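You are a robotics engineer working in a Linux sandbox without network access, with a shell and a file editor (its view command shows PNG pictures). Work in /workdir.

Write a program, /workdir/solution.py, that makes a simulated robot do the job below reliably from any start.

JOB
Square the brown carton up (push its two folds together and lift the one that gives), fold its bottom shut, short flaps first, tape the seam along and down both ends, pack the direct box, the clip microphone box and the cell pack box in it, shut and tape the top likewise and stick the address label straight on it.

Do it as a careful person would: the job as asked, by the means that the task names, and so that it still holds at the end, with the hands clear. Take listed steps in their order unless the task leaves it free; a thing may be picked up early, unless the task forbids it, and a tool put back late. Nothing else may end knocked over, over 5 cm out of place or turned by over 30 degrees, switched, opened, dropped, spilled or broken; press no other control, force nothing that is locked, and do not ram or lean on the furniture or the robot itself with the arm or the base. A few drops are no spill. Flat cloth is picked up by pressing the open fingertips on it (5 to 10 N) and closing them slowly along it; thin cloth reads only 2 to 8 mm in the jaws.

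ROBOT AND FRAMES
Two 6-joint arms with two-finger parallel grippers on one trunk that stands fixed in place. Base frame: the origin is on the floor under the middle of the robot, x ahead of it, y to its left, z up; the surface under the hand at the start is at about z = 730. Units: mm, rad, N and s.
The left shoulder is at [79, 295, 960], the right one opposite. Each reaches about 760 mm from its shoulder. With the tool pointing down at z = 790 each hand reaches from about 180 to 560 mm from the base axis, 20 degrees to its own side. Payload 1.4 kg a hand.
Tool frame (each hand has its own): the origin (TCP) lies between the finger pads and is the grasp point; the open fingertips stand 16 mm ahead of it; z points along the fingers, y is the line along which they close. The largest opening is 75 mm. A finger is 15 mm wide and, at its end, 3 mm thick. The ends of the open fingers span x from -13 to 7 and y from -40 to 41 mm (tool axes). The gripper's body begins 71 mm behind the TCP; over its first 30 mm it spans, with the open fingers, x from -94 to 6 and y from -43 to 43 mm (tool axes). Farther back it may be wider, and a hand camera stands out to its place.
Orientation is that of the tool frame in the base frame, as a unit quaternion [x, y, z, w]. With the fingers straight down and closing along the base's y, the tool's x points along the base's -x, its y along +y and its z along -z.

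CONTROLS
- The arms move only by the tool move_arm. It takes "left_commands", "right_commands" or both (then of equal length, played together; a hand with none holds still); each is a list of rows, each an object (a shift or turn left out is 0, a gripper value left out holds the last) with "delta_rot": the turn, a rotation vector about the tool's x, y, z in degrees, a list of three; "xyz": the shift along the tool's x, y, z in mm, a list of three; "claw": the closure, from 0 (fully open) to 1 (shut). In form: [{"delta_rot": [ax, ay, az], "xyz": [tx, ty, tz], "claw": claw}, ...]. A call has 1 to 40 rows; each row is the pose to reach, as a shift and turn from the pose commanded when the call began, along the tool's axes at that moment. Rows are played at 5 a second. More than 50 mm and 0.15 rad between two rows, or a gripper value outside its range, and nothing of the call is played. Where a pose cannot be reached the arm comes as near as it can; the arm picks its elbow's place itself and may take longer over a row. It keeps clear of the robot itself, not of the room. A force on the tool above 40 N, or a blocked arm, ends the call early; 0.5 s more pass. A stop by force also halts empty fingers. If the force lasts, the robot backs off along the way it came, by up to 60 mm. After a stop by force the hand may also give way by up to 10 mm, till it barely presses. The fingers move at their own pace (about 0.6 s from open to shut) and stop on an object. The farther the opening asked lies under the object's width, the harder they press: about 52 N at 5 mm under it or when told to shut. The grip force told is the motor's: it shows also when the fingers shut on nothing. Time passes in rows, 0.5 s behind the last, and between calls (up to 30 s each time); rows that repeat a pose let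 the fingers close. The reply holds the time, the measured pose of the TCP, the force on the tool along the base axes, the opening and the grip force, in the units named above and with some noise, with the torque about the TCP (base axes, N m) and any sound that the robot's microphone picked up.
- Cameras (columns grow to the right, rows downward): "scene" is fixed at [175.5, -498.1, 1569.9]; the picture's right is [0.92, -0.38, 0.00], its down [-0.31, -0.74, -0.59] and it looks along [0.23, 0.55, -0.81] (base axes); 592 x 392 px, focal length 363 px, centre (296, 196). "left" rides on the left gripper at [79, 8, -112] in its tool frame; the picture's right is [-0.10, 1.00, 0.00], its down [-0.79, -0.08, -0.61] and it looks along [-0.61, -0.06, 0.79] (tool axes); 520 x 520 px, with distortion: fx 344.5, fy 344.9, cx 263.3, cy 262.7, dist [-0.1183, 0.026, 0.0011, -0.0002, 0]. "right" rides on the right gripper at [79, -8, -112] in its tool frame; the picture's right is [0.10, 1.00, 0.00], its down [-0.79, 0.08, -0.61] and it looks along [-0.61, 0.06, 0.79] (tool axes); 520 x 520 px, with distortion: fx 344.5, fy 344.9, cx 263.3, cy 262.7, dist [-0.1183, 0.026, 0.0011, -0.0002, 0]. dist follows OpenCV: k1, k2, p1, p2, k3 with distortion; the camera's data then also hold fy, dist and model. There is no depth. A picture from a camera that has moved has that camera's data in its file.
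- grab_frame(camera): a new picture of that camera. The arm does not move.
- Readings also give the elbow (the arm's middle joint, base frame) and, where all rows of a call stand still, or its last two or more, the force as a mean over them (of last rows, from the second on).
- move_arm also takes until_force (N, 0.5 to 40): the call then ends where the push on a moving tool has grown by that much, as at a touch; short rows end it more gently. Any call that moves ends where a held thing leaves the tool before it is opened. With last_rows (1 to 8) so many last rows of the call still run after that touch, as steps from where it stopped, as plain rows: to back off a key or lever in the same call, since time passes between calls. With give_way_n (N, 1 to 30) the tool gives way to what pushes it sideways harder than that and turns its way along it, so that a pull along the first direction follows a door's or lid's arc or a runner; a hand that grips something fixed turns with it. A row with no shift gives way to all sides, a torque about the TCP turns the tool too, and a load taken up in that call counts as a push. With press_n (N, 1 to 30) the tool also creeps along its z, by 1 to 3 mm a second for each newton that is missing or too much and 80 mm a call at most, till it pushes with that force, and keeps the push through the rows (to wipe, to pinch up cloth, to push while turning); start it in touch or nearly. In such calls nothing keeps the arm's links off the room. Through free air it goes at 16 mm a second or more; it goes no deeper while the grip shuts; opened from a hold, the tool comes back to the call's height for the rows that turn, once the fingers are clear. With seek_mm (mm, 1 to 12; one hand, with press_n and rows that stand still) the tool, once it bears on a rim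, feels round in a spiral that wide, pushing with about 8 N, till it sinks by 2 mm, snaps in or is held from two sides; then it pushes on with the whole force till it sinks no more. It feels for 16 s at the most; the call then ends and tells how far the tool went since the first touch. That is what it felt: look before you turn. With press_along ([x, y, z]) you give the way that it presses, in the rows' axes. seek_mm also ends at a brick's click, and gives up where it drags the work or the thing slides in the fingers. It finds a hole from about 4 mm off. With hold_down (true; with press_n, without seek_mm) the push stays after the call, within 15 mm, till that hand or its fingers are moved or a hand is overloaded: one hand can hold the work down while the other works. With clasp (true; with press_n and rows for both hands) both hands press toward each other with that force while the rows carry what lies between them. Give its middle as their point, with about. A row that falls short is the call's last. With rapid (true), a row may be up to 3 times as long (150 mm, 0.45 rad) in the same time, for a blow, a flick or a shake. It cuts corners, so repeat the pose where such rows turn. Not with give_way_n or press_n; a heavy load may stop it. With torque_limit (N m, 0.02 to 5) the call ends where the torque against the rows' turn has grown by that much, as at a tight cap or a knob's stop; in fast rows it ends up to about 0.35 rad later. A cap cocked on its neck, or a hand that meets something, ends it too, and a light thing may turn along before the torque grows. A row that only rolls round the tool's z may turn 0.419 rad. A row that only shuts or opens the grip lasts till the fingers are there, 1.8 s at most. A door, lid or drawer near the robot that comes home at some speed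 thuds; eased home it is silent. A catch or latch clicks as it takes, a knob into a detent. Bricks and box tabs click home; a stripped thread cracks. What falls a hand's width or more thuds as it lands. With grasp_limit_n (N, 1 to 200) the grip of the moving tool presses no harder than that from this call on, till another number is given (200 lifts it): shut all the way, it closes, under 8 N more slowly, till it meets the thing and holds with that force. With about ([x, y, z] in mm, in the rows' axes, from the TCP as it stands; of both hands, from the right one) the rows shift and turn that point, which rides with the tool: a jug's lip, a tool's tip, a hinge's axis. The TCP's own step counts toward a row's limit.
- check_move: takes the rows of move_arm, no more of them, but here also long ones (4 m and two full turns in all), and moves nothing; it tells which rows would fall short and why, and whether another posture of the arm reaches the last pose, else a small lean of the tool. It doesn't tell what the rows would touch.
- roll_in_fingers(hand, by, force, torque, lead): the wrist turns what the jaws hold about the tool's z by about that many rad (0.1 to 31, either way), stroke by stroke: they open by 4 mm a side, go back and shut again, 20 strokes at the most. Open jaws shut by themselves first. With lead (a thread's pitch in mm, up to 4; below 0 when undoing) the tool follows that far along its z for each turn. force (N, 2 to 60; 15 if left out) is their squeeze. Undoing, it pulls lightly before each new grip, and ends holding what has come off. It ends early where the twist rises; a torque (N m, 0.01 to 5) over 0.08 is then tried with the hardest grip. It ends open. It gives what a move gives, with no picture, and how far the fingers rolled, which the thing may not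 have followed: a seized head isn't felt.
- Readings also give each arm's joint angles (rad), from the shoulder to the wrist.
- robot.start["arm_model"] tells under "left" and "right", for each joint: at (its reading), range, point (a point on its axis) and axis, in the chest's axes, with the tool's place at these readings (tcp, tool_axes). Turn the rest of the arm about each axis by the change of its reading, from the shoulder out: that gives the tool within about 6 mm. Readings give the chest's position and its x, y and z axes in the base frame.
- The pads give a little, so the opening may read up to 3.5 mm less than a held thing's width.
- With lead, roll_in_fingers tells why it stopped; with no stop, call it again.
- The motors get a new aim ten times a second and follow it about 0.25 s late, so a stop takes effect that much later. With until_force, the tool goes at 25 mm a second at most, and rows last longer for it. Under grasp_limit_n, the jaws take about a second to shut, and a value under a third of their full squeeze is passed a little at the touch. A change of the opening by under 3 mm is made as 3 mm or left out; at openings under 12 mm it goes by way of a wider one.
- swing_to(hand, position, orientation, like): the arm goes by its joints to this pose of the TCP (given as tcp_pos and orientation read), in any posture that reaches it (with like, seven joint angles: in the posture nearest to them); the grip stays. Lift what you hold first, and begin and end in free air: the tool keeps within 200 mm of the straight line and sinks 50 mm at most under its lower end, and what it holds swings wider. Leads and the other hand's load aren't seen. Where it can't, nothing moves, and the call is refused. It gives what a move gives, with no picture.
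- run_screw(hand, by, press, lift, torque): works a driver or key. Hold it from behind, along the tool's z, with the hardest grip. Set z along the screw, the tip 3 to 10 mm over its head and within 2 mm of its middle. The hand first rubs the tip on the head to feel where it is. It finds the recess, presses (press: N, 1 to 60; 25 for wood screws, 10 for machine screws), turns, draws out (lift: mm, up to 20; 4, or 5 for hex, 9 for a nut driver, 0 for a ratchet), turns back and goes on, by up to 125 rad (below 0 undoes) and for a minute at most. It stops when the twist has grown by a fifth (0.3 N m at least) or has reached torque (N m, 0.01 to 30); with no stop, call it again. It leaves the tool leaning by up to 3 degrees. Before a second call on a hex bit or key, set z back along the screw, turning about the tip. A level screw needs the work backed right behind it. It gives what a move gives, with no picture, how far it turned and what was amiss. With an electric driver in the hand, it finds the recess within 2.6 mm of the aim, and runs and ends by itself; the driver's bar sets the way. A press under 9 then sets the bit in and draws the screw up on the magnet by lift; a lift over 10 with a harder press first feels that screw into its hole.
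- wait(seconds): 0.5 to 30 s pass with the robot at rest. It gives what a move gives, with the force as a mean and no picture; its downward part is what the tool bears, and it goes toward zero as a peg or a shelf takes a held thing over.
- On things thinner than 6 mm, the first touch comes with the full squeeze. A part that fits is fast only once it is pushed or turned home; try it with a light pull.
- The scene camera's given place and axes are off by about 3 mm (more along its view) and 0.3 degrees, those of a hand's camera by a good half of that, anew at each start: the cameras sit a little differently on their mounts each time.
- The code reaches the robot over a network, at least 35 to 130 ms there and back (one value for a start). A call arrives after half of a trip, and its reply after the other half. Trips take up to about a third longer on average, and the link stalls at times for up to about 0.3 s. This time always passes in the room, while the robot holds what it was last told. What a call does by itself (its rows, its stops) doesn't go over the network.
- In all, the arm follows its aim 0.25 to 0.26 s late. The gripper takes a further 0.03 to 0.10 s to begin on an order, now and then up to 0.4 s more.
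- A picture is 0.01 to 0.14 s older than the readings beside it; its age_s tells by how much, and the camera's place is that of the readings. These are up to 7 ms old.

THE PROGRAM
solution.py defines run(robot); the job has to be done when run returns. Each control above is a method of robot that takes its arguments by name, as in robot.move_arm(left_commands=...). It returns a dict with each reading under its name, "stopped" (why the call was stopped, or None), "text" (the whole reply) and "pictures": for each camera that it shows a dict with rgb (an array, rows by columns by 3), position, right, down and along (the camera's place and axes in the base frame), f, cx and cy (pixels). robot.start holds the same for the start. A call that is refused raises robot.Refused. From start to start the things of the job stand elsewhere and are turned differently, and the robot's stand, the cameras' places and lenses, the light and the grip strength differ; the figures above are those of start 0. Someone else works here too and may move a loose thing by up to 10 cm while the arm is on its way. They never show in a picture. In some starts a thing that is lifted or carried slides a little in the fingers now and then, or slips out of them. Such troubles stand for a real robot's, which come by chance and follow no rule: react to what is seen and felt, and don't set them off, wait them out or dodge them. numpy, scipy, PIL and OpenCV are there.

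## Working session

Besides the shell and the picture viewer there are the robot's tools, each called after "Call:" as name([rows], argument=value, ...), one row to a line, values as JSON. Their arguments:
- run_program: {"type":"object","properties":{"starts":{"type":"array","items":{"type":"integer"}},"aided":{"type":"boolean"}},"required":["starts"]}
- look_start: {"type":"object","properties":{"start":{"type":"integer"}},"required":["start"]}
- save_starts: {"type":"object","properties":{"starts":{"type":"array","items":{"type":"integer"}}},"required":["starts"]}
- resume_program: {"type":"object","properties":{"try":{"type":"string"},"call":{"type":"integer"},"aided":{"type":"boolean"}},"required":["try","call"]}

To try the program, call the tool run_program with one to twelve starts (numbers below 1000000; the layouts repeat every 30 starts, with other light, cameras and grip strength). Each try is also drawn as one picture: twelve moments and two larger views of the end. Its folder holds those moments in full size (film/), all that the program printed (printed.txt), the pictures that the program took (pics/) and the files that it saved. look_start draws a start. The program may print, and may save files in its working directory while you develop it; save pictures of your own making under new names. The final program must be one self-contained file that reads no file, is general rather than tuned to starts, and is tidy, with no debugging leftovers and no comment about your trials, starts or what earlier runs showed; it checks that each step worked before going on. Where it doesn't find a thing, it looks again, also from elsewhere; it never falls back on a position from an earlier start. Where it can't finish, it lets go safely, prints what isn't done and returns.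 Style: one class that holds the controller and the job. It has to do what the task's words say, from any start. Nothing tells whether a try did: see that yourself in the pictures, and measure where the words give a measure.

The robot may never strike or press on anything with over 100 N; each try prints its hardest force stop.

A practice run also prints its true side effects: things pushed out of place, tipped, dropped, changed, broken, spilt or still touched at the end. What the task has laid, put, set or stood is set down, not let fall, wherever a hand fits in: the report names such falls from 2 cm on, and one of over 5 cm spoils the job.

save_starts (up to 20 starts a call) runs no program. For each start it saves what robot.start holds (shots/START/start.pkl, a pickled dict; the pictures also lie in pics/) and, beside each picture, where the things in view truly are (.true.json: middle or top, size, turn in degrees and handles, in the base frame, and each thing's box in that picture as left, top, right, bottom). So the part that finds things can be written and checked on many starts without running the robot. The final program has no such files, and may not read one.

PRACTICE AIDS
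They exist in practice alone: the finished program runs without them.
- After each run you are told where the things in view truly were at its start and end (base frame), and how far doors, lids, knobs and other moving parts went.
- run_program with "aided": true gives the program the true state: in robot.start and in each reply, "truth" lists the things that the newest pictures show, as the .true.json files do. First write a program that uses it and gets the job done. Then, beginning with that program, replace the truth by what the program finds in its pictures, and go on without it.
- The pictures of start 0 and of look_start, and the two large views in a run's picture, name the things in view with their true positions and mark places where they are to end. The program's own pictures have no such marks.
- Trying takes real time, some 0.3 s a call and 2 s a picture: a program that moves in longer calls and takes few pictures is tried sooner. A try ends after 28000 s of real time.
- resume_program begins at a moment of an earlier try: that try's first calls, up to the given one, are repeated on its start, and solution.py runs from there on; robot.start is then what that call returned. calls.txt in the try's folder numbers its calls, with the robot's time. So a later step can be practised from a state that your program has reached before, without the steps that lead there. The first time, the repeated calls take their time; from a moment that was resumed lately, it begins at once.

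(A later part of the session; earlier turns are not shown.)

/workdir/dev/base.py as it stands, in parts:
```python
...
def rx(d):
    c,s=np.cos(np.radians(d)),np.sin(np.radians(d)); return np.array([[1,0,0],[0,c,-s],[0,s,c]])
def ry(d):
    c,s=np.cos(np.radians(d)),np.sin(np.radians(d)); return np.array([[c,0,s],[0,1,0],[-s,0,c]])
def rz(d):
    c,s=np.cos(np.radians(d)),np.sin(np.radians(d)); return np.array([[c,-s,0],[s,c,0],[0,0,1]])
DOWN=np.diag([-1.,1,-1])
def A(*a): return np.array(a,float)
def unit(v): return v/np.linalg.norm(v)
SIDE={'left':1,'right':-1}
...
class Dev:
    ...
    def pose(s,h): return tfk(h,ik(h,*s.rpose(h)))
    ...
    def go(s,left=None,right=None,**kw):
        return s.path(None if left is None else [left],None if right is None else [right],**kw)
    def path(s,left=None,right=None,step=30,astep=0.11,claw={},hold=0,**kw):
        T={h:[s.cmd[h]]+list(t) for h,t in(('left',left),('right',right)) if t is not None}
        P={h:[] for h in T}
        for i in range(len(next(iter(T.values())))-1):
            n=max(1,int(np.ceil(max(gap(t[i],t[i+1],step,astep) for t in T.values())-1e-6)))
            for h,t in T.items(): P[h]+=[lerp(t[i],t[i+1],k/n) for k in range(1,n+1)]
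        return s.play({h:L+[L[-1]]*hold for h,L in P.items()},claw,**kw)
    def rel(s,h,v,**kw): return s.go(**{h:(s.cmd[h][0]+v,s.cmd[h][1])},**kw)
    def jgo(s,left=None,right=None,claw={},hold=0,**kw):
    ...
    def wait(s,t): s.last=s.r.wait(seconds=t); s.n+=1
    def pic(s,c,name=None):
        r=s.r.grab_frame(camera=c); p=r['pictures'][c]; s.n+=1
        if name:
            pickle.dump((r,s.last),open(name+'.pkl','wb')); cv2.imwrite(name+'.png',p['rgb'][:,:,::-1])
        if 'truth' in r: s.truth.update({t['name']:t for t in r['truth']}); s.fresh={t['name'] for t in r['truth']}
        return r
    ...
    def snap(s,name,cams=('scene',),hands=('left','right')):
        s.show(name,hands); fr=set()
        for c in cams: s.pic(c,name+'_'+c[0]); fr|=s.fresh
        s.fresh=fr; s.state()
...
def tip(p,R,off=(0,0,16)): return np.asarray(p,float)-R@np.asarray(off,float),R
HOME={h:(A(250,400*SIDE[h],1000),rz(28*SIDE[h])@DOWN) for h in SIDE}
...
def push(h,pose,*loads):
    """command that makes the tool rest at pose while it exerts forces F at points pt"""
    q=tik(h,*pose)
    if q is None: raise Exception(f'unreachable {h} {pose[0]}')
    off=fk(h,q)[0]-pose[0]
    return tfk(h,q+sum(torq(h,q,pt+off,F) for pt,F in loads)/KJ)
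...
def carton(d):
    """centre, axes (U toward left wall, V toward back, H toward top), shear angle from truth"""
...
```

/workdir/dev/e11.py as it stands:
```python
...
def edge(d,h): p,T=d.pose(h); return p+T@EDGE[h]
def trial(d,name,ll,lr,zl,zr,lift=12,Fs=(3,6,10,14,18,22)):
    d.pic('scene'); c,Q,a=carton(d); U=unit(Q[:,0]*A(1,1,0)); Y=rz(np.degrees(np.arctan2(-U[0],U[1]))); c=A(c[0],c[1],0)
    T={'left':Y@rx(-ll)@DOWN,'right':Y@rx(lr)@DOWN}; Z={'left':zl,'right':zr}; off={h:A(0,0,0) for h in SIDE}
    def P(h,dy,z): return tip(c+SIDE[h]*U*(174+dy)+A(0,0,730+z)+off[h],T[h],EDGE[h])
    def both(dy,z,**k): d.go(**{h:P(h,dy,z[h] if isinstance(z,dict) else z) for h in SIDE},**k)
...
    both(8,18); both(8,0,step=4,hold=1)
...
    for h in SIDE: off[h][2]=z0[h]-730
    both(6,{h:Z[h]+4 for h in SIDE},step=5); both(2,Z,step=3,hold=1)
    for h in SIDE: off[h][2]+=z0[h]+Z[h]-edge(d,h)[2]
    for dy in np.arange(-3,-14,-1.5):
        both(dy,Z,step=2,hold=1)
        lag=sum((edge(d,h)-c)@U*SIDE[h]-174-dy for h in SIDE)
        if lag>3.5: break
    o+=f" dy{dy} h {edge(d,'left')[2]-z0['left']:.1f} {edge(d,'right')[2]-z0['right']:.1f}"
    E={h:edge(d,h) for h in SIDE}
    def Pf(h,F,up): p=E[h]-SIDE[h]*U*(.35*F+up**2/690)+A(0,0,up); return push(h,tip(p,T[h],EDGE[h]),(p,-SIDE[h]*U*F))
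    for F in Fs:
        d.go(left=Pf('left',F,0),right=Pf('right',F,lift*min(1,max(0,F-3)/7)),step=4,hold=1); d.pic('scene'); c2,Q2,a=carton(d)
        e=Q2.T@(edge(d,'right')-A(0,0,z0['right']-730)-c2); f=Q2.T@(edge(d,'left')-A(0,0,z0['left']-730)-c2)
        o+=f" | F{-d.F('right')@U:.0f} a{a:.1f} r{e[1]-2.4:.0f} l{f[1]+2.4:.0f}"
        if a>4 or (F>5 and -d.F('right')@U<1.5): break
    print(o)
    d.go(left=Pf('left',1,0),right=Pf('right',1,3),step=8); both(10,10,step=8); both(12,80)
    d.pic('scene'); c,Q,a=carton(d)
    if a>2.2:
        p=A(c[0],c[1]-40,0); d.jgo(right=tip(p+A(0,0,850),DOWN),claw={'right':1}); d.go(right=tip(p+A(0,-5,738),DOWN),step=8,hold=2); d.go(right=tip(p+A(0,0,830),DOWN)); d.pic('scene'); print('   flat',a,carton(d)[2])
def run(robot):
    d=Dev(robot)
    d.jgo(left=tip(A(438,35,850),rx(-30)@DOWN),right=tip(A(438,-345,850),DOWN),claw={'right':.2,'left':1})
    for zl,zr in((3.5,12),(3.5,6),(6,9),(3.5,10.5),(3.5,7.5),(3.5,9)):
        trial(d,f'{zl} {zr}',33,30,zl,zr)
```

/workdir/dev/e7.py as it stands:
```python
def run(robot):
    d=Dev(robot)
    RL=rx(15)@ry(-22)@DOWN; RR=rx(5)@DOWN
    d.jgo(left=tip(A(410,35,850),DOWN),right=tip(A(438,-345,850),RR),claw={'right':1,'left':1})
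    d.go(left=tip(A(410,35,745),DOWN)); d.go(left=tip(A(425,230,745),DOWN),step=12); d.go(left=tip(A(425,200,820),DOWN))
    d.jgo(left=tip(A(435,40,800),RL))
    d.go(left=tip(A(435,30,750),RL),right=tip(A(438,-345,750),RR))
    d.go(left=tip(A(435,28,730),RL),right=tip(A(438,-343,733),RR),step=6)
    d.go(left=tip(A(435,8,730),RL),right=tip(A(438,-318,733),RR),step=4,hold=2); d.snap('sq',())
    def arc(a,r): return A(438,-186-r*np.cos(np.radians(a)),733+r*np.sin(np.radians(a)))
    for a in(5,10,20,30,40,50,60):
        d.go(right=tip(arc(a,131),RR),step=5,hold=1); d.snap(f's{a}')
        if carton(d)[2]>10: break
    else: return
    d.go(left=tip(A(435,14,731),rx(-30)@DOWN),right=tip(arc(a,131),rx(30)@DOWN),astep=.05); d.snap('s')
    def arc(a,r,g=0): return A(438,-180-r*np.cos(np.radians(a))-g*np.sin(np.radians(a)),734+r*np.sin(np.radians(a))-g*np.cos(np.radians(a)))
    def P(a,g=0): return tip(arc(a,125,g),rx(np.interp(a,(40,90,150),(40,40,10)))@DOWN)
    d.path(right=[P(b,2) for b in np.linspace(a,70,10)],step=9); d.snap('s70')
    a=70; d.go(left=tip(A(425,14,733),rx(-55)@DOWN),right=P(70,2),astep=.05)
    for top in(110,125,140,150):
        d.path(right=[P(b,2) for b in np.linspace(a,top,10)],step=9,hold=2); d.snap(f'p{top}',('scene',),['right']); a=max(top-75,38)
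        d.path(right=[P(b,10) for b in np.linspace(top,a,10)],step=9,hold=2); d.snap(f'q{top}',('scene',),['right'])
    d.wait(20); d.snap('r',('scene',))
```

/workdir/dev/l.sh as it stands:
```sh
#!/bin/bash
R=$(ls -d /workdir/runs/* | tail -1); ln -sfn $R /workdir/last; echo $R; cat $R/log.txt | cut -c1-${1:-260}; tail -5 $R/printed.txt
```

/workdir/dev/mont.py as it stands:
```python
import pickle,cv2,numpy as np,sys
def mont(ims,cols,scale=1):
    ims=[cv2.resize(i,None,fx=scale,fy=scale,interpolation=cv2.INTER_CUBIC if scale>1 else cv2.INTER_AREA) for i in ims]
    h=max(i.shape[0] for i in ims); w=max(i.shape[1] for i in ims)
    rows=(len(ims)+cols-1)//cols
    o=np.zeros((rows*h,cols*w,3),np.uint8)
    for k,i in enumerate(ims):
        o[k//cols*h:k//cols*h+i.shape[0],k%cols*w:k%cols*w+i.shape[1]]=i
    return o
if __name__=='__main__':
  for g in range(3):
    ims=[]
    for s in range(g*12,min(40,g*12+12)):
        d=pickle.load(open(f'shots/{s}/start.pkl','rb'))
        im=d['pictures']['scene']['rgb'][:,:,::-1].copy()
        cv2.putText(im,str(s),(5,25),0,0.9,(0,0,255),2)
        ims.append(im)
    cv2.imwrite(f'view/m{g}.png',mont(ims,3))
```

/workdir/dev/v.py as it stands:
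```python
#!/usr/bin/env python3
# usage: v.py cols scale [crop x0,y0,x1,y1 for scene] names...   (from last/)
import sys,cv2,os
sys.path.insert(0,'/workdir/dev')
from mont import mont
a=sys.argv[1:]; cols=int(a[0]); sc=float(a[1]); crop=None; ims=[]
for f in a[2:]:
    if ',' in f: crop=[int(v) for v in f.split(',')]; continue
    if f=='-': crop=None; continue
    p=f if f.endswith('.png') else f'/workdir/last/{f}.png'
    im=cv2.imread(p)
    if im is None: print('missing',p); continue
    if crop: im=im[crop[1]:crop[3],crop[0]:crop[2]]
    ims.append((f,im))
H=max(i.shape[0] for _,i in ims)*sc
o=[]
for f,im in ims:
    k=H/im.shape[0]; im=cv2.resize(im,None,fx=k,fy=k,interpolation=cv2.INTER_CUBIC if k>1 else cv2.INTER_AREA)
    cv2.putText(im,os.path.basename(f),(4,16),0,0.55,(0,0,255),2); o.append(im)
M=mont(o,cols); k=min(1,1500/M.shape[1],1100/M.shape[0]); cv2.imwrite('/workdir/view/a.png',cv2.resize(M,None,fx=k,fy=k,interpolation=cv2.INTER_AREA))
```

```bash
cd /workdir
python3 - <<'EOF'
s=open('dev/e11.py').read()
s=s.replace("EDGE={'left':A(0,-3,16),'right':A(0,3,16)}","EDGE={'left':A(0,-3,16),'right':A(0,-30,16)}; TH={'left':6,'right':3}")
s=s.replace("claw={'right':1,'left':1}","claw={'right':.2,'left':1}").replace("-6*abs(","-TH[h]*abs(")
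s=s.replace("(4,12),(4,6),(6,9),(4,10.5),(4,7.5),(4,9)","(3.5,12),(3.5,6),(6,9),(3.5,10.5),(3.5,7.5),(3.5,9)").replace("35,40,zl,zr","33,30,zl,zr")
s=s.replace("for dy in np.arange(-2,-14,-1.5)","for dy in np.arange(-3,-14,-1.5)")
s=s.replace("d.jgo(right=tip(p+A(0,0,850),DOWN));","d.jgo(right=tip(p+A(0,0,850),DOWN),claw={'right':1});")
open('dev/e11.py','w').write(s)
EOF
cat dev/base.py dev/e11.py > solution.py
```

```text
(no output)
```

Call:
run_program(starts=[16], aided=true)

```text
start 16: the program ran to its end; ended at 128 s after 133 calls; force stops 0; side effects: none; picture: runs/029_start16/film.png
truly, at the start (base frame, mm): brown carton middle [438.0, -86.0, 732.0], turned -90.0 degrees; direct box middle [439.0, 210.0, 748.0], turned 133.0 degrees; brown carton inside top [393.0, -86.0, 803.0], turned -90.0 degrees; clip microphone box middle [405.0, 83.0, 746.0], turned -1.0 degrees; cell pack box middle [526.0, 56.0, 745.0], turned -176.0 degrees; address label middle [621.0, 104.0, 805.0], turned -90.0 degrees; brown carton front bottom flap middle [352.0, -86.0, 732.0], turned to 0.0 degrees (shut 90.0, open 0.0); brown carton left bottom flap middle [356.0, -56.0, 738.0], turned to 0.0 degrees (shut 90.0, open 0.0); brown carton back bottom flap middle [352.0, -226.0, 741.0], turned to 0.0 degrees (shut 90.0, open 0.0); brown carton left wall middle [438.0, -56.0, 738.0], turned to 2.0 degrees (shut 90.0, open 0.0); brown carton back wall middle [438.0, -226.0, 741.0], turned to 178.0 degrees (shut 90.0, open 0.0); brown carton left top flap middle [520.0, -56.0, 738.0], turned to 0.0 degrees (shut 90.0, open 0.0); brown carton front top flap middle [524.0, -86.0, 732.0], turned to 0.0 degrees (shut 90.0, open 0.0); brown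 carton back top flap middle [524.0, -226.0, 741.0], turned to 0.0 degrees (shut 90.0, open 0.0); blue tape gun middle [462.0, -472.0, 759.0], turned 10.0 degrees; label feeder middle [659.0, 104.0, 767.0], turned -90.0 degrees
truly, at the end (base frame, mm): brown carton middle [445.0, -12.0, 732.0], turned -93.0 degrees; direct box middle [439.0, 210.0, 748.0], turned 133.0 degrees; brown carton inside top [401.0, -9.0, 803.0], turned -93.0 degrees; clip microphone box middle [389.0, 119.0, 746.0], turned 5.0 degrees; cell pack box middle [534.0, 106.0, 745.0], turned 177.0 degrees; address label middle [621.0, 104.0, 805.0], turned -90.0 degrees; brown carton left wall middle [447.0, 18.0, 738.0], turned to 2.0 degrees (shut 90.0, open 0.0); brown carton right wall middle [435.0, -182.0, 734.0], turned to 2.0 degrees (shut 90.0, open 0.0); brown carton left bottom flap middle [365.0, 23.0, 738.0], turned to 0.0 degrees (shut 90.0, open 0.0); brown carton back wall middle [437.0, -151.0, 741.0], turned to 178.0 degrees (shut 90.0, open 0.0); brown carton left top flap middle [529.0, 13.0, 738.0], turned to 0.1 degrees (shut 90.0, open 0.0); brown carton right top flap middle [517.0, -186.0, 734.0], turned to -0.0 degrees (shut 90.0, open 0.0); brown carton right bottom flap middle [353.0, -176.0, 734.0], turned to -0.0 degrees (shut 90.0, open 0.0); brown carton front bottom flap middle [359.0, -6.0, 732.0], turned to 0.0 degrees (shut 90.0, open 0.0); brown carton back top flap middle [523.0, -156.0, 740.0], turned to 0.1 degrees (shut 90.0, open 0.0); brown carton back bottom flap middle [351.0, -146.0, 740.0], turned to 0.1 degrees (shut 90.0, open 0.0)
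truly, parts that move: brown carton front bottom flap turns from 90 (shut) to 0 (open) degrees: 0 at the start, 0 to 0 on the way, 0 at the end; brown carton left bottom flap turns from 90 (shut) to 0 (open) degrees: 0 at the start, 0 to 0 on the way, 0 at the end; brown carton back bottom flap turns from 90 (shut) to 0 (open) degrees: 0 at the start, 0 to 0.1 on the way, 0.1 at the end; brown carton left wall turns from 90 (shut) to 0 (open) degrees: 2 at the start, 2 to 7.1 on the way, 2 at the end; brown carton back wall turns from 90 (shut) to 0 (open) degrees: 178 at the start, 172.9 to 178 on the way, 178 at the end; brown carton left top flap turns from 90 (shut) to 0 (open) degrees: 0 at the start, 0 to 0.1 on the way, 0.1 at the end; brown carton front top flap turns from 90 (shut) to 0 (open) degrees: 0 at the start, 0 to 0 on the way, 0 at the end; brown carton back top flap turns from 90 (shut) to 0 (open) degrees: 0 at the start, 0 to 0.1 on the way, 0.1 at the end
```

```bash
cd /workdir; dev/l.sh | cut -c1-220
```

```text
/workdir/runs/029_start16
3.5 12 z0 730.8 730.3 dy-9.0 h 1.9 9.0 | F3 a2.0 r-3 l-1 | F6 a2.0 r-1 l-2 | F11 a2.0 r-1 l-1 | F15 a7.1 r5 l-7
3.5 6 z0 731.4 730.8 dy-9.0 h 2.9 4.8 | F2 a2.0 r-6 l2 | F-2 a2.0 r7 l7
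6 9 z0 738.0 730.2 dy-13.5 h 5.5 7.4 | F0 a2.0 r-4 l5 | F2 a2.0 r-3 l8 | F1 a2.0 r-3 l13
3.5 10.5 z0 752.8 730.3 dy-13.5 h 8.1 9.5 | F0 a2.0 r2 l8 | F0 a2.0 r9 l13
3.5 7.5 z0 743.2 730.5 dy-13.5 h 2.9 6.4 | F1 a2.0 r-3 l3 | F0 a2.0 r5 l6
3.5 9 z0 741.3 730.3 dy-13.5 h 2.4 7.4 | F1 a2.0 r-3 l3 | F0 a2.0 r5 l6
```

```bash
cd /workdir; cat > dev/e11.py <<'EOF'
EDGE={'left':A(0,-3,16),'right':A(0,-30,16)}; TH={'left':6,'right':3}
def edge(d,h): p,T=d.pose(h); return p+T@EDGE[h]
def trial(d,name,ll,lr,zr,lift=12,Fs=(3,6,10,14,18,22)):
    d.pic('scene'); c,Q,a=carton(d); U=unit(Q[:,0]*A(1,1,0)); Y=rz(np.degrees(np.arctan2(-U[0],U[1]))); c=A(c[0],c[1],0)
    T={'left':Y@rx(-ll)@DOWN,'right':Y@rx(lr)@DOWN}; Z={'left':6*np.sin(np.radians(ll))-1,'right':zr}; off={h:A(0,0,0) for h in SIDE}
    def P(h,dy,z): return tip(c+SIDE[h]*U*(174+dy)+A(0,0,730+z)+off[h],T[h],EDGE[h])
    def both(dy,z,**k): d.go(**{h:P(h,dy,z[h] if isinstance(z,dict) else z) for h in SIDE},**k)
    d.jgo(left=P('left',10,70),right=P('right',10,70),claw={'right':.2,'left':1})
    both(8,18); both(8,-1,step=4,hold=1)
    z0={h:edge(d,h)[2]-TH[h]*abs(d.pose(h)[1][2,1])+.5 for h in SIDE}; o=name+f" z0 {z0['left']:.1f} {z0['right']:.1f}"
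    for h in SIDE: off[h][2]=z0[h]-730
    off['left']-=U*5
    both(6,{h:Z[h]+4 for h in SIDE},step=5); both(2,Z,step=3,hold=1)
    off['right'][2]+=z0['right']+zr-edge(d,'right')[2]
    for dy in np.arange(0,-12,-1.5):
        hh=edge(d,'right')[2]-z0['right']
        both(dy,Z,step=2,hold=1)
        lag=(d.cmd['right'][0]+d.cmd['right'][1]@EDGE['right']-edge(d,'right'))@U
        if lag>2.2: break
    o+=f" dy{dy} h {edge(d,'left')[2]-z0['left']:.1f} {hh:.1f}>{edge(d,'right')[2]-z0['right']:.1f}"
    E={h:edge(d,h) for h in SIDE}
    def Pf(h,F,up): p=E[h]-SIDE[h]*U*(.35*F+up**2/690)+A(0,0,up); return push(h,tip(p,T[h],EDGE[h]),(p,-SIDE[h]*U*F-A(0,0,2+.1*F)*(h=='left')))
    for F in Fs:
        d.go(left=Pf('left',F,0),right=Pf('right',F,lift*min(1,max(0,F-3)/7)),step=4,hold=1); d.pic('scene'); c2,Q2,a=carton(d)
        e=Q2.T@(edge(d,'right')-A(0,0,z0['right']-730)-c2); f=Q2.T@(edge(d,'left')-A(0,0,z0['left']-730)-c2)
        o+=f" | F{-d.F('right')@U:.0f} a{a:.1f} r{e[1]-2.4:.0f} l{f[1]+2.4:.0f}"
        if a>4 or (F>5 and -d.F('right')@U<1.5): break
    print(o)
    d.go(left=Pf('left',1,0),right=Pf('right',1,3),step=8); both(10,10,step=8); both(12,80)
    d.pic('scene'); c,Q,a=carton(d)
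    p=A(c[0],c[1],0); d.jgo(right=tip(p+A(0,0,850),DOWN),claw={'right':1}); d.go(right=tip(p+A(0,0,739),DOWN),step=10); 
    q=A(438,-140,0); v=unit(q-p)*6
    d.go(right=tip(q+v+A(0,0,739),DOWN),step=10); d.go(right=tip(q+A(0,0,830),DOWN)); d.pic('scene'); print('   flat',a,carton(d)[2],c,carton(d)[0])
def run(robot):
    d=Dev(robot)
    d.jgo(left=tip(A(410,35,850),DOWN),right=tip(A(438,-345,850),DOWN),claw={'right':1,'left':1})
    d.go(left=tip(A(410,35,745),DOWN)); d.go(left=tip(A(415,260,745),DOWN),step=12); d.go(left=tip(A(425,200,820),DOWN))
    R=rz(-20)@ry(-15)@DOWN
    d.jgo(left=tip(A(528,18,820),R)); d.go(left=tip(A(528,18,746),R)); d.go(left=tip(A(515,170,746),R),step=12);  d.go(left=tip(A(500,150,850),R))
    for zr in(14,7,8.5,10,11,12.5):
        trial(d,f'{zr}',33,30,zr)
EOF
cat dev/base.py dev/e11.py > solution.py
```

```text
(no output)
```

Call:
run_program(starts=[16], aided=true)

```text
start 16: the program ran to its end; ended at 199 s after 182 calls; force stops 0; side effects: none; picture: runs/030_start16/film.png
truly, at the start (base frame, mm): brown carton middle [438.0, -86.0, 732.0], turned -90.0 degrees; direct box middle [439.0, 210.0, 748.0], turned 133.0 degrees; brown carton inside top [393.0, -86.0, 803.0], turned -90.0 degrees; clip microphone box middle [405.0, 83.0, 746.0], turned -1.0 degrees; cell pack box middle [526.0, 56.0, 745.0], turned -176.0 degrees; address label middle [621.0, 104.0, 805.0], turned -90.0 degrees; brown carton front bottom flap middle [352.0, -86.0, 732.0], turned to 0.0 degrees (shut 90.0, open 0.0); brown carton left bottom flap middle [356.0, -56.0, 738.0], turned to 0.0 degrees (shut 90.0, open 0.0); brown carton back bottom flap middle [352.0, -226.0, 741.0], turned to 0.0 degrees (shut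 90.0, open 0.0); brown carton left wall middle [438.0, -56.0, 738.0], turned to 2.0 degrees (shut 90.0, open 0.0); brown carton back wall middle [438.0, -226.0, 741.0], turned to 178.0 degrees (shut 90.0, open 0.0); brown carton left top flap middle [520.0, -56.0, 738.0], turned to 0.0 degrees (shut 90.0, open 0.0); brown carton front top flap middle [524.0, -86.0, 732.0], turned to 0.0 degrees (shut 90.0, open 0.0); brown carton back top flap middle [524.0, -226.0, 741.0], turned to 0.0 degrees (shut 90.0, open 0.0); blue tape gun middle [462.0, -472.0, 759.0], turned 10.0 degrees; label feeder middle [659.0, 104.0, 767.0], turned -90.0 degrees
truly, at the end (base frame, mm): brown carton middle [436.0, -79.0, 732.0], turned -89.0 degrees; direct box middle [478.0, 300.0, 748.0], turned 140.0 degrees; brown carton inside top [391.0, -81.0, 803.0], turned -89.0 degrees; clip microphone box middle [428.0, 280.0, 746.0], turned -40.0 degrees; cell pack box middle [549.0, 174.0, 745.0], turned 136.0 degrees; address label middle [621.0, 104.0, 805.0], turned -90.0 degrees; brown carton left wall middle [435.0, -49.0, 738.0], turned to 2.0 degrees (shut 90.0, open 0.0); brown carton back wall middle [440.0, -219.0, 741.0], turned to 178.0 degrees (shut 90.0, open 0.0); brown carton left top flap middle [518.0, -47.0, 738.0], turned to 0.0 degrees (shut 90.0, open 0.0); brown carton left bottom flap middle [353.0, -51.0, 738.0], turned to 0.0 degrees (shut 90.0, open 0.0); brown carton front top flap middle [522.0, -77.0, 732.0], turned to 0.2 degrees (shut 90.0, open 0.0); brown carton front bottom flap middle [350.0, -82.0, 732.0], turned to 0.0 degrees (shut 90.0, open 0.0); brown carton back top flap middle [526.0, -217.0, 741.0], turned to 0.0 degrees (shut 90.0, open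 0.0); brown carton back bottom flap middle [353.0, -222.0, 741.0], turned to 0.0 degrees (shut 90.0, open 0.0); label feeder middle [659.0, 104.0, 767.0], turned -90.0 degrees; blue tape gun middle [462.0, -473.0, 759.0], turned 10.0 degrees
truly, parts that move: brown carton front bottom flap turns from 90 (shut) to 0 (open) degrees: 0 at the start, 0 to 0 on the way, 0 at the end; brown carton left bottom flap turns from 90 (shut) to 0 (open) degrees: 0 at the start, 0 to 0 on the way, 0 at the end; brown carton back bottom flap turns from 90 (shut) to 0 (open) degrees: 0 at the start, 0 to 0 on the way, 0 at the end; brown carton left wall turns from 90 (shut) to 0 (open) degrees: 2 at the start, 2 to 7.1 on the way, 2 at the end; brown carton back wall turns from 90 (shut) to 0 (open) degrees: 178 at the start, 172.9 to 178 on the way, 178 at the end; brown carton left top flap turns from 90 (shut) to 0 (open) degrees: 0 at the start, 0 to 0 on the way, 0 at the end; brown carton front top flap turns from 90 (shut) to 0 (open) degrees: 0 at the start, 0 to 0.2 on the way, 0.2 at the end; brown carton back top flap turns from 90 (shut) to 0 (open) degrees: 0 at the start, 0 to 0 on the way, 0 at the end
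```

```bash
cd /workdir; dev/l.sh | cut -c1-220
```

```text
/workdir/runs/030_start16
14 z0 727.2 729.8 dy-10.5 h 2.5 13.1>12.7 | F-0 a2.0 r5 l-0 | F1 a2.0 r13 l2
   flat 2.0 2.0 [ 437.93 -168.33  737.38] [ 438.   -167.    737.38]
7 z0 727.5 731.7 dy-7.5 h 2.3 6.4>6.0 | F1 a2.0 r-5 l-1 | F5 a2.0 r-4 l-2 | F11 a2.0 r-4 l-1 | F16 a6.7 r2 l-6
   flat 2.0 2.0 [ 438.67 -167.    737.38] [ 438.5  -166.    737.38]
8.5 z0 727.2 731.1 dy-7.5 h 2.6 7.1>7.1 | F2 a2.0 r-3 l-2 | F5 a2.0 r-3 l-2 | F10 a2.0 r-3 l-1 | F14 a6.6 r2 l-5
   flat 2.0 2.0 [ 438.83 -165.33  737.38] [ 438.64 -161.78  737.38]
10 z0 727.1 729.6 dy-7.5 h 2.9 8.5>8.5 | F3 a2.0 r-2 l-2 | F8 a2.0 r-2 l-0 | F11 a2.0 r-1 l-0 | F15 a6.7 r4 l-6
   flat 2.0 2.0 [ 438.91 -161.33  737.38] [ 438.75 -160.    737.38]
11 z0 727.3 729.3 dy-7.5 h 2.6 11.3>10.2 | F3 a2.0 r-0 l-2 | F5 a2.0 r-0 l-1 | F12 a2.0 r0 l-1 | F14 a6.5 r6 l-6
   flat 2.0 2.0 [ 438.91 -159.66  737.38] [ 438.97 -158.78  737.38]
12.5 z0 727.1 729.2 dy-7.5 h 2.8 11.2>10.7 | F3 a2.0 r-1 l-0 | F6 a2.0 r1 l-0 | F10 a2.0 r1 l-0 | F15 a2.0 r1 l0 | F19 a7.1 r7 l-6
   flat 2.0 2.0 [ 438.83 -158.    737.38] [ 437.82 -149.32  737.38]
```

```bash
cd /workdir
python3 - <<'EOF'
s=open('dev/e11.py').read()
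i=s.index("    d.go(left=Pf('left',1,0)"); j=s.index("def run")
k=s.index("    for zr in(14")
s=s[:i]+"    return E,U,T,off\n"+s[j:k]+'''    E,U,T,off=trial(d,'pop',33,30,9.5); Z=A(0,0,1); a0=carton(d)[2]; foot=A(*E['right'][:2],734)+U*143
    def st(a,sh,F,g):
        c,s=np.cos(np.radians(a)),np.sin(np.radians(a)); p=foot-U*sh-U*(141*c+2*s)+Z*(140*s-g); l=E['left']-U*(sh+.35*F)
        b=np.radians(a*.41); f=U*np.cos(b)+Z*np.sin(b)
        return push('left',tip(l,T['left'],EDGE['left']),(l,-U*F-Z*1.5)),push('right',tip(p,T['right'],EDGE['right']),(p,f*F))
    S=[st(a,np.interp(a,(20,90),(0,90)),np.interp(a,(7,14,37,65,90),(13,11,6,3.5,2.5)),np.interp(a,(15,90),(0,22))) for a in np.linspace(12,90,14)]
    for k in(3,7,14):
        d.path(left=[s[0] for s in S[{3:0,7:3,14:7}[k]:k]],right=[s[1] for s in S[{3:0,7:3,14:7}[k]:k]],step=10,hold=1); d.snap(f'a{k}',('scene','right'))
'''
open('dev/e13.py','w').write(s)
EOF
cat dev/base.py dev/e13.py > solution.py
```

```text
(no output)
```

Call:
run_program(starts=[16], aided=true)

```text
start 16: the program ran to its end; ended at 42 s after 37 calls; force stops 1, the hardest at 46 N; side effects: none; picture: runs/031_start16/film.png
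truly, at the start (base frame, mm): brown carton middle [438.0, -86.0, 732.0], turned -90.0 degrees; direct box middle [439.0, 210.0, 748.0], turned 133.0 degrees; brown carton inside top [393.0, -86.0, 803.0], turned -90.0 degrees; clip microphone box middle [405.0, 83.0, 746.0], turned -1.0 degrees; cell pack box middle [526.0, 56.0, 745.0], turned -176.0 degrees; address label middle [621.0, 104.0, 805.0], turned -90.0 degrees; brown carton front bottom flap middle [352.0, -86.0, 732.0], turned to 0.0 degrees (shut 90.0, open 0.0); brown carton left bottom flap middle [356.0, -56.0, 738.0], turned to 0.0 degrees (shut 90.0, open 0.0); brown carton back bottom flap middle [352.0, -226.0, 741.0], turned to 0.0 degrees (shut 90.0, open 0.0); brown carton left wall middle [438.0, -56.0, 738.0], turned to 2.0 degrees (shut 90.0, open 0.0); brown carton back wall middle [438.0, -226.0, 741.0], turned to 178.0 degrees (shut 90.0, open 0.0); brown carton left top flap middle [520.0, -56.0, 738.0], turned to 0.0 degrees (shut 90.0, open 0.0); brown carton front top flap middle [524.0, -86.0, 732.0], turned to 0.0 degrees (shut 90.0, open 0.0); brown carton back top flap middle [524.0, -226.0, 741.0], turned to 0.0 degrees (shut 90.0, open 0.0); blue tape gun middle [462.0, -472.0, 759.0], turned 10.0 degrees; label feeder middle [659.0, 104.0, 767.0], turned -90.0 degrees
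truly, at the end (base frame, mm): brown carton middle [440.0, -98.0, 732.0], turned -90.0 degrees; direct box middle [479.0, 299.0, 748.0], turned 142.0 degrees; brown carton inside top [395.0, -98.0, 804.0], turned -90.0 degrees; clip microphone box middle [425.0, 282.0, 746.0], turned -38.0 degrees; cell pack box middle [549.0, 173.0, 745.0], turned 135.0 degrees; address label middle [621.0, 104.0, 805.0], turned -90.0 degrees; brown carton left wall middle [440.0, -68.0, 738.0], turned to 2.0 degrees (shut 90.0, open 0.0); brown carton left top flap middle [522.0, -69.0, 738.0], turned to 0.1 degrees (shut 90.0, open 0.0); brown carton left bottom flap middle [357.0, -68.0, 738.0], turned to 0.1 degrees (shut 90.0, open 0.0); brown carton right wall middle [439.0, -269.0, 734.0], turned to 2.0 degrees (shut 90.0, open 0.0); brown carton front top flap middle [526.0, -99.0, 732.0], turned to -0.0 degrees (shut 90.0, open 0.0); brown carton front bottom flap middle [353.0, -98.0, 732.0], turned to -0.0 degrees (shut 90.0, open 0.0); brown carton back wall middle [439.0, -238.0, 741.0], turned to 178.0 degrees (shut 90.0, open 0.0); brown carton right bottom flap middle [357.0, -268.0, 734.0], turned to 0.0 degrees (shut 90.0, open 0.0); brown carton right top flap middle [521.0, -269.0, 734.0], turned to 0.0 degrees (shut 90.0, open 0.0); brown carton back bottom flap middle [353.0, -238.0, 740.0], turned to 0.2 degrees (shut 90.0, open 0.0)
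truly, parts that move: brown carton front bottom flap turns from 90 (shut) to 0 (open) degrees: 0 at the start, 0 to 0 on the way, -0 at the end; brown carton left bottom flap turns from 90 (shut) to 0 (open) degrees: 0 at the start, 0 to 0.1 on the way, 0.1 at the end; brown carton back bottom flap turns from 90 (shut) to 0 (open) degrees: 0 at the start, 0 to 0.2 on the way, 0.2 at the end; brown carton left wall turns from 90 (shut) to 0 (open) degrees: 2 at the start, 2 to 10.9 on the way, 2 at the end; brown carton back wall turns from 90 (shut) to 0 (open) degrees: 178 at the start, 169.1 to 178 on the way, 178 at the end; brown carton left top flap turns from 90 (shut) to 0 (open) degrees: 0 at the start, 0 to 0.1 on the way, 0.1 at the end; brown carton front top flap turns from 90 (shut) to 0 (open) degrees: 0 at the start, 0 to 0 on the way, -0 at the end; brown carton back top flap turns from 90 (shut) to 0 (open) degrees: 0 at the start, 0 to 0 on the way, 0 at the end
```

```bash
cd /workdir; dev/l.sh | cut -c1-220; tail -3 last/calls.txt; dev/v.py 2 1.3 a14_s a14_r
```

```text
/workdir/runs/031_start16
pop z0 727.2 729.4 dy-7.5 h 2.7 8.1>7.9 | F4 a2.0 r-2 l-1 | F7 a2.0 r-2 l-1 | F11 a3.1 r-0 l-1 | F14 a6.5 r5 l-6
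a3 n=29 t=38.2 | l p=[437  18 742] e=[-4 23 -9] er=5.7 F=[-1 13  5] w=0.0 | r p=[ 436 -298  817] e=[  2 -22 -14] er=7.4 F=[ 1 -8 -0] w=60.9
    Bbf=0 Btf=0 Bw=169 Fbf=0 Ftf=0 lbf=0 ltf=0 lw=11 rbf=-0 rtf=-0 rw=11 C[ 437 -153  761.] U[ 0    1   -0.08] H[ 1 -0 -0.]
a7 n=32 t=40.0 | l p=[438   6 741] e=[-2 32 -5] er=7.1 F=[ 6 20 17] w=0.0 | r p=[ 438 -299  857] e=[  2 -16  -9] er=5.2 F=[-1 -8  2] w=60.8
    Bbf=0 Btf=0 Bw=170 Ftf=0 lbf=0 ltf=0 lw=10 rbf=-0 rtf=-0 rw=10 C[ 439 -157  781.] U[ 0    0.98 -0.21] H[ 1   -0.01 -0  ]
STOP stopped in row 4 (left hand): the force on the tool passed its limit at 46 N (the readings
a14 n=35 t=41.5 | l p=[438   7 742] e=[0 0 0] er=0.0 F=[4 3 7] w=0.0 | r p=[ 438 -300  868] e=[0 0 0] er=0.0 F=[ 3  0 -0] w=60.3
    Bbf=0 Bw=178 Fbf=-0 Ftf=-0 lbf=0 ltf=0 lw=2 rbf=0 rtf=0 rw=2 C[ 439 -168  736.] U[0.01 1   0.01] H[ 1   -0.01 -0.01]
35 41.5 s move_arm
36 41.5 s grab_frame
37 41.6 s grab_frame
```

View /workdir/view/a.png

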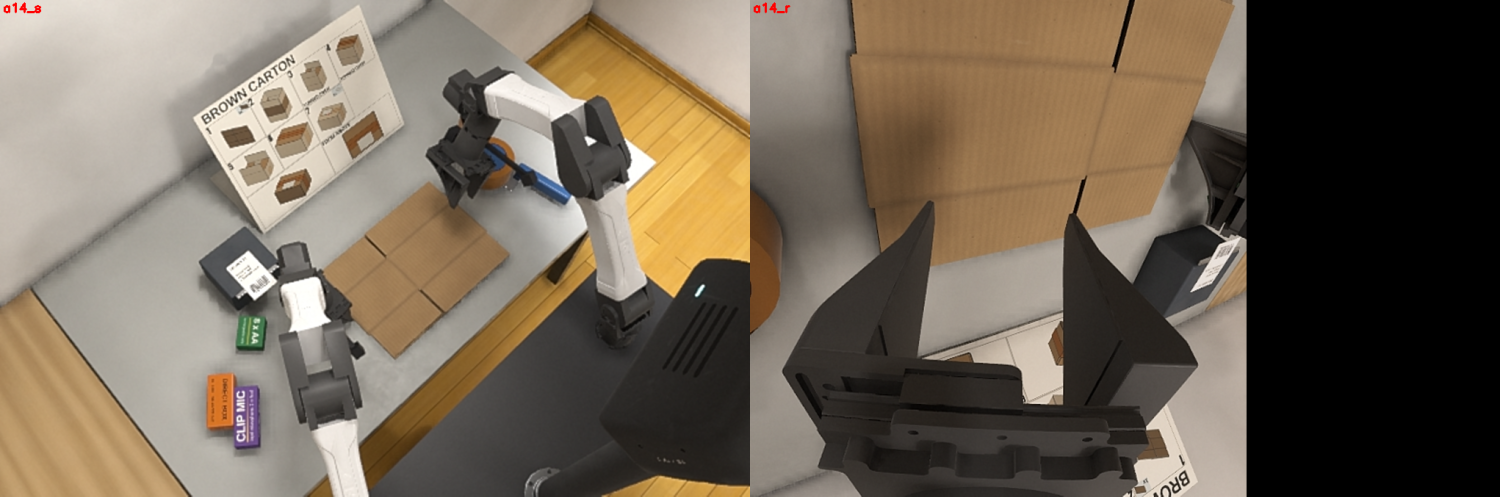

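```bash
cd /workdir
python3 - <<'EOF'
s=open('dev/e13.py').read()
s=s.replace("np.interp(a,(20,90),(0,90)),np.interp(a,(7,14,37,65,90),(13,11,6,3.5,2.5))","0,np.interp(a,(7,20,37,65,90),(16,16,9,5,3.5))")
open('dev/e13.py','w').write(s)
EOF
cat dev/base.py dev/e13.py > solution.py
```

```text
(no output)
```

Call:
run_program(starts=[16], aided=true)

```text
start 16: the program ran to its end; ended at 43 s after 37 calls; force stops 0; side effects: post right is still touched; post back is still touched; post left is still touched; post left top is still touched; picture: runs/032_start16/film.png
truly, at the start (base frame, mm): brown carton middle [438.0, -86.0, 732.0], turned -90.0 degrees; direct box middle [439.0, 210.0, 748.0], turned 133.0 degrees; brown carton inside top [393.0, -86.0, 803.0], turned -90.0 degrees; clip microphone box middle [405.0, 83.0, 746.0], turned -1.0 degrees; cell pack box middle [526.0, 56.0, 745.0], turned -176.0 degrees; address label middle [621.0, 104.0, 805.0], turned -90.0 degrees; brown carton front bottom flap middle [352.0, -86.0, 732.0], turned to 0.0 degrees (shut 90.0, open 0.0); brown carton left bottom flap middle [356.0, -56.0, 738.0], turned to 0.0 degrees (shut 90.0, open 0.0); brown carton back bottom flap middle [352.0, -226.0, 741.0], turned to 0.0 degrees (shut 90.0, open 0.0); brown carton left wall middle [438.0, -56.0, 738.0], turned to 2.0 degrees (shut 90.0, open 0.0); brown carton back wall middle [438.0, -226.0, 741.0], turned to 178.0 degrees (shut 90.0, open 0.0); brown carton left top flap middle [520.0, -56.0, 738.0], turned to 0.0 degrees (shut 90.0, open 0.0); brown carton front top flap middle [524.0, -86.0, 732.0], turned to 0.0 degrees (shut 90.0, open 0.0); brown carton back top flap middle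 [524.0, -226.0, 741.0], turned to 0.0 degrees (shut 90.0, open 0.0); blue tape gun middle [462.0, -472.0, 759.0], turned 10.0 degrees; label feeder middle [659.0, 104.0, 767.0], turned -90.0 degrees
truly, at the end (base frame, mm): brown carton middle [438.0, -88.0, 733.0], turned -90.0 degrees; direct box middle [476.0, 301.0, 748.0], turned 141.0 degrees; brown carton inside top [393.0, -88.0, 805.0], turned -90.0 degrees; clip microphone box middle [424.0, 283.0, 746.0], turned -39.0 degrees; cell pack box middle [552.0, 168.0, 745.0], turned 130.0 degrees; address label middle [621.0, 104.0, 805.0], turned -90.0 degrees; brown carton left wall middle [439.0, 25.0, 806.0], turned to 99.4 degrees (shut 90.0, open 0.0); brown carton back wall middle [438.0, -67.0, 876.0], turned to 80.6 degrees (shut 90.0, open 0.0); brown carton left top flap middle [521.0, 22.0, 806.0], turned to 2.9 degrees (shut 90.0, open 0.0); brown carton left bottom flap middle [356.0, 25.0, 806.0], turned to 0.0 degrees (shut 90.0, open 0.0); brown carton right wall middle [437.0, -179.0, 803.0], turned to 99.4 degrees (shut 90.0, open 0.0); brown carton back top flap middle [524.0, -67.0, 876.0], turned to 0.0 degrees (shut 90.0, open 0.0); brown carton back bottom flap middle [352.0, -66.0, 876.0], turned to 0.0 degrees (shut 90.0, open 0.0); brown carton right top flap middle [520.0, -180.0, 803.0], turned to -0.0 degrees (shut 90.0, open 0.0); brown carton right bottom flap middle [355.0, -178.0, 803.0], turned to -0.0 degrees (shut 90.0, open 0.0); brown carton front top flap middle [524.0, -88.0, 733.0], turned to 0.0 degrees (shut 90.0, open 0.0)
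truly, parts that move: brown carton front bottom flap turns from 90 (shut) to 0 (open) degrees: 0 at the start, 0 to 0 on the way, 0 at the end; brown carton left bottom flap turns from 90 (shut) to 0 (open) degrees: 0 at the start, 0 to 0 on the way, 0 at the end; brown carton back bottom flap turns from 90 (shut) to 0 (open) degrees: 0 at the start, 0 to 0 on the way, 0 at the end; brown carton left wall turns from 90 (shut) to 0 (open) degrees: 2 at the start, 2 to 99.4 on the way, 99.4 at the end; brown carton back wall turns from 90 (shut) to 0 (open) degrees: 178 at the start, 80.6 to 178 on the way, 80.6 at the end; brown carton left top flap turns from 90 (shut) to 0 (open) degrees: 0 at the start, 0 to 2.9 on the way, 2.9 at the end; brown carton front top flap turns from 90 (shut) to 0 (open) degrees: 0 at the start, 0 to 0 on the way, 0 at the end; brown carton back top flap turns from 90 (shut) to 0 (open) degrees: 0 at the start, 0 to 0 on the way, 0 at the end
```

```bash
cd /workdir; dev/l.sh | cut -c1-220; tail -3 last/calls.txt
```

```text
/workdir/runs/032_start16
pop z0 727.1 729.2 dy-7.5 h 2.6 8.4>8.7 | F2 a2.0 r-3 l-0 | F8 a2.0 r-1 l-0 | F10 a3.7 r-0 l-2 | F14 a6.7 r4 l-6
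a3 n=29 t=37.8 | l p=[438  16 743] e=[ -5  30 -17] er=8.7 F=[ 0 15  4] w=0.0 | r p=[ 436 -291  820] e=[  4 -34 -20] er=11.6 F=[ -0 -14   3] w=61.2
    Bbf=0 Btf=0 Bw=156 Fbf=0 Ftf=0 lbf=0 ltf=0 lw=24 rbf=-0 rtf=-0 rw=24 C[ 438 -151  762.] U[0 1 0.] H[ 1 -0  0.]
a7 n=32 t=39.6 | l p=[438  18 742] e=[-2 15 -7] er=4.0 F=[-1  8  2] w=0.0 | r p=[ 437 -263  861] e=[  1 -22  -8] er=6.9 F=[  0 -12   6] w=60.8
    Bbf=0 Btf=0 Bw=134 Ftf=0 lbf=0 ltf=0 lw=46 rbf=-0 rtf=-0 rw=46 C[ 438 -136  784.] U[0.01 1   0  ] H[ 1   -0.01 -0  ]
a14 n=35 t=43.4 | l p=[438  21 742] e=[-0  7 -2] er=1.5 F=[-1  6  3] w=0.0 | r p=[ 439 -152  900] e=[ 1  6 13] er=2.9 F=[-1 -4 14] w=59.8
    Bbf=0 Btf=0 Bw=81 Ftf=0 lbf=0 ltf=3 lw=99 rbf=-0 rtf=-0 rw=99 C[438 -77 805.] U[0.01 1   0.02] H[ 1   -0.01 -0  ]
35 43.4 s move_arm
36 43.4 s grab_frame
37 43.5 s grab_frame
```

```bash
cd /workdir
cat > dev/e14.py <<'EOF'

def run(robot):
    d=Dev(robot); E=A(0,-30,16); Z=A(0,0,1)
    d.cmd['right']=tip(A(438,-169,853),rx(30)@DOWN,E)
    d.pic('scene'); c,Q,a=carton(d)
    def P(a,lean,N=6,H=2,up=0):
        c,s=np.cos(np.radians(a)),np.sin(np.radians(a)); p=A(438,-188-140*c,734+140*s+up)
        return push('right',tip(p,rx(lean)@DOWN,E),(p,A(0,H,-N)))
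    T=rx(-33)@DOWN
    d.go(left=tip(A(438,40,745),T),right=P(99,30)); d.go(left=tip(A(438,140,790),T)); d.jgo(left=HOME['left']); d.snap('a',hands=['right'])
    a=99
    for top in(120,135,150):
        d.path(right=[P(b,np.interp(b,(100,130),(30,12))) for b in np.linspace(a,top,6)],step=10,hold=2); d.snap(f'p{top}',hands=['right'])
        a=top-50
        d.path(right=[P(b,np.interp(b,(100,130),(30,12)),4,0) for b in np.linspace(top,a,8)],step=10,hold=2); d.snap(f'q{top}',hands=['right'])
    d.go(right=P(100,30,0,0,10)); d.rel('right',A(0,-80,10)); d.snap('r'); d.wait(20); d.snap('r2')
EOF
cat dev/base.py dev/e14.py > solution.py
```

```text
(no output)
```

Call:
resume_program(try="runs/032_start16", call=35, aided=true)

```text
start 16: the program ran to its end; ended at 99 s after 22 calls; force stops 0; side effects: none; picture: runs/033_start16/film.png
truly, at the start (base frame, mm): brown carton middle [438.0, -86.0, 732.0], turned -90.0 degrees; direct box middle [439.0, 210.0, 748.0], turned 133.0 degrees; brown carton inside top [393.0, -86.0, 803.0], turned -90.0 degrees; clip microphone box middle [405.0, 83.0, 746.0], turned -1.0 degrees; cell pack box middle [526.0, 56.0, 745.0], turned -176.0 degrees; address label middle [621.0, 104.0, 805.0], turned -90.0 degrees; brown carton front bottom flap middle [352.0, -86.0, 732.0], turned to 0.0 degrees (shut 90.0, open 0.0); brown carton left bottom flap middle [356.0, -56.0, 738.0], turned to 0.0 degrees (shut 90.0, open 0.0); brown carton back bottom flap middle [352.0, -226.0, 741.0], turned to 0.0 degrees (shut 90.0, open 0.0); brown carton left wall middle [438.0, -56.0, 738.0], turned to 2.0 degrees (shut 90.0, open 0.0); brown carton back wall middle [438.0, -226.0, 741.0], turned to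 178.0 degrees (shut 90.0, open 0.0); brown carton left top flap middle [520.0, -56.0, 738.0], turned to 0.0 degrees (shut 90.0, open 0.0); brown carton front top flap middle [524.0, -86.0, 732.0], turned to 0.0 degrees (shut 90.0, open 0.0); brown carton back top flap middle [524.0, -226.0, 741.0], turned to 0.0 degrees (shut 90.0, open 0.0); blue tape gun middle [462.0, -472.0, 759.0], turned 10.0 degrees; label feeder middle [659.0, 104.0, 767.0], turned -90.0 degrees
truly, at the end (base frame, mm): brown carton middle [436.0, -40.0, 732.0], turned -90.0 degrees; direct box middle [476.0, 301.0, 748.0], turned 141.0 degrees; brown carton inside top [392.0, -40.0, 803.0], turned -90.0 degrees; clip microphone box middle [424.0, 283.0, 746.0], turned -39.0 degrees; cell pack box middle [552.0, 168.0, 745.0], turned 130.0 degrees; address label middle [621.0, 104.0, 805.0], turned -90.0 degrees; brown carton back wall middle [436.0, -149.0, 823.0], turned to 141.3 degrees (shut 90.0, open 0.0); brown carton right wall middle [435.0, -196.0, 776.0], turned to 38.7 degrees (shut 90.0, open 0.0); brown carton back top flap middle [522.0, -150.0, 823.0], turned to 0.0 degrees (shut 90.0, open 0.0); brown carton back bottom flap middle [349.0, -149.0, 823.0], turned to 0.0 degrees (shut 90.0, open 0.0); brown carton right top flap middle [518.0, -196.0, 776.0], turned to -0.0 degrees (shut 90.0, open 0.0); brown carton right bottom flap middle [353.0, -195.0, 776.0], turned to -0.0 degrees (shut 90.0, open 0.0); brown carton left wall middle [437.0, 7.0, 779.0], turned to 38.7 degrees (shut 90.0, open 0.0); brown carton front top flap middle [523.0, -41.0, 732.0], turned to 0.0 degrees (shut 90.0, open 0.0); brown carton front bottom flap middle [350.0, -39.0, 732.0], turned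 to 0.0 degrees (shut 90.0, open 0.0); blue tape gun middle [462.0, -472.0, 759.0], turned 10.0 degrees
truly, parts that move: brown carton front bottom flap turns from 90 (shut) to 0 (open) degrees: 0 at the start, 0 to 0 on the way, 0 at the end; brown carton left bottom flap turns from 90 (shut) to 0 (open) degrees: 0 at the start, 0 to 0 on the way, 0 at the end; brown carton back bottom flap turns from 90 (shut) to 0 (open) degrees: 0 at the start, 0 to 0 on the way, 0 at the end; brown carton left wall turns from 90 (shut) to 0 (open) degrees: 2 at the start, 2 to 115.4 on the way, 38.7 at the end; brown carton back wall turns from 90 (shut) to 0 (open) degrees: 178 at the start, 64.6 to 178 on the way, 141.3 at the end; brown carton left top flap turns from 90 (shut) to 0 (open) degrees: 0 at the start, 0 to 2.9 on the way, 1.3 at the end; brown carton front top flap turns from 90 (shut) to 0 (open) degrees: 0 at the start, 0 to 0 on the way, 0 at the end; brown carton back top flap turns from 90 (shut) to 0 (open) degrees: 0 at the start, 0 to 0 on the way, 0 at the end
```

```bash
cd /workdir; cat > dev/s.sh <<'EOF'
#!/bin/bash
/workdir/dev/l.sh 400 | sed -E 's/ [BFlr][bt]f=-?0\b//g; s/ Bw=[0-9]+//; s/ rw=[0-9]+//; s/ t=[0-9.]+//; s/ w=0.0//g' | tr -s ' ' | awk '/^ /{printf " ;%s",$0;next}{printf "\n%s",$0}END{print ""}' | cut -c1-${1:-230}
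EOF
chmod +x dev/s.sh; dev/s.sh
```

```text
/workdir/runs/033_start16
a n=4 | r p=[ 439 -155 903] e=[ 0 -6 6] er=3.2 F=[-2 -1 2] w=60.2 ; ltf=1 lw=94 C[438 -78 803.] U[ 0.01 1 -0 ] H[ 1 -0.01 0 ]
p120 n=6 | r p=[ 439 -100 886] e=[-0 -7 10] er=2.8 F=[-2 -1 2] w=60.3 ; ltf=1 lw=115 C[438 -53 797.] U[ 0.01 1 -0 ] H[ 1 -0.01 -0 ]
q120 n=8 | r p=[ 439 -228 893] e=[ 0 -7 3] er=2.6 F=[-0 -0 0] w=60.3 ; ltf=1 lw=60 C[ 438 -116 795.] U[ 0 1 -0.] H[ 1 -0 0.]
p135 n=10 | r p=[438 -66 860] e=[-1 -7 9] er=2.4 F=[-3 -2 0] w=60.3 ; ltf=1 lw=46 C[ 437 -108 784.] U[ 0.01 1 -0 ] H[ 1 -0.01 0 ]
q135 n=12 | r p=[ 438 -193 902] e=[ 0 -7 4] er=2.6 F=[-1 0 -0] w=60.3 ; ltf=1 lw=46 C[ 437 -108 784.] U[ 0 1 -0.] H[ 1 -0 0.]
p150 n=14 | r p=[438 -44 832] e=[-1 -7 10] er=2.1 F=[-2 -1 1] w=60.3 ; ltf=1 lw=31 C[ 436 -100 770.] U[0 1 0.] H[ 1 -0 0.]
q150 n=16 | r p=[ 439 -156 902] e=[ 1 -7 6] er=2.5 F=[-2 -0 -0] w=60.3 ; ltf=1 lw=39 C[436 -94 778.] U[ 0.01 1 -0 ] H[ 1 -0.01 0 ]
r n=19 | l p=[252 399 990] e=[ 2 -1 -10] er=1.6 F=[0 0 0] | r p=[ 439 -235 922] e=[ 1 -9 2] er=2.7 F=[2 0 1] w=60.3 ; ltf=1 lw=39 C[436 -94 778.] U[ 0.01 1 -0 ] H[ 1 -0.01 0 ]
r2 n=21 | l p=[252 399 990] e=[ 2 -1 -10] er=1.6 F=[ 0 0 -0] | r p=[ 439 -235 922] e=[ 1 -9 2] er=2.7 F=[-1 0 0] w=60.3 ; ltf=1 lw=39 C[436 -94 778.] U[ 0.01 1 -0 ] H[ 1 -0.01 0 ]
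```

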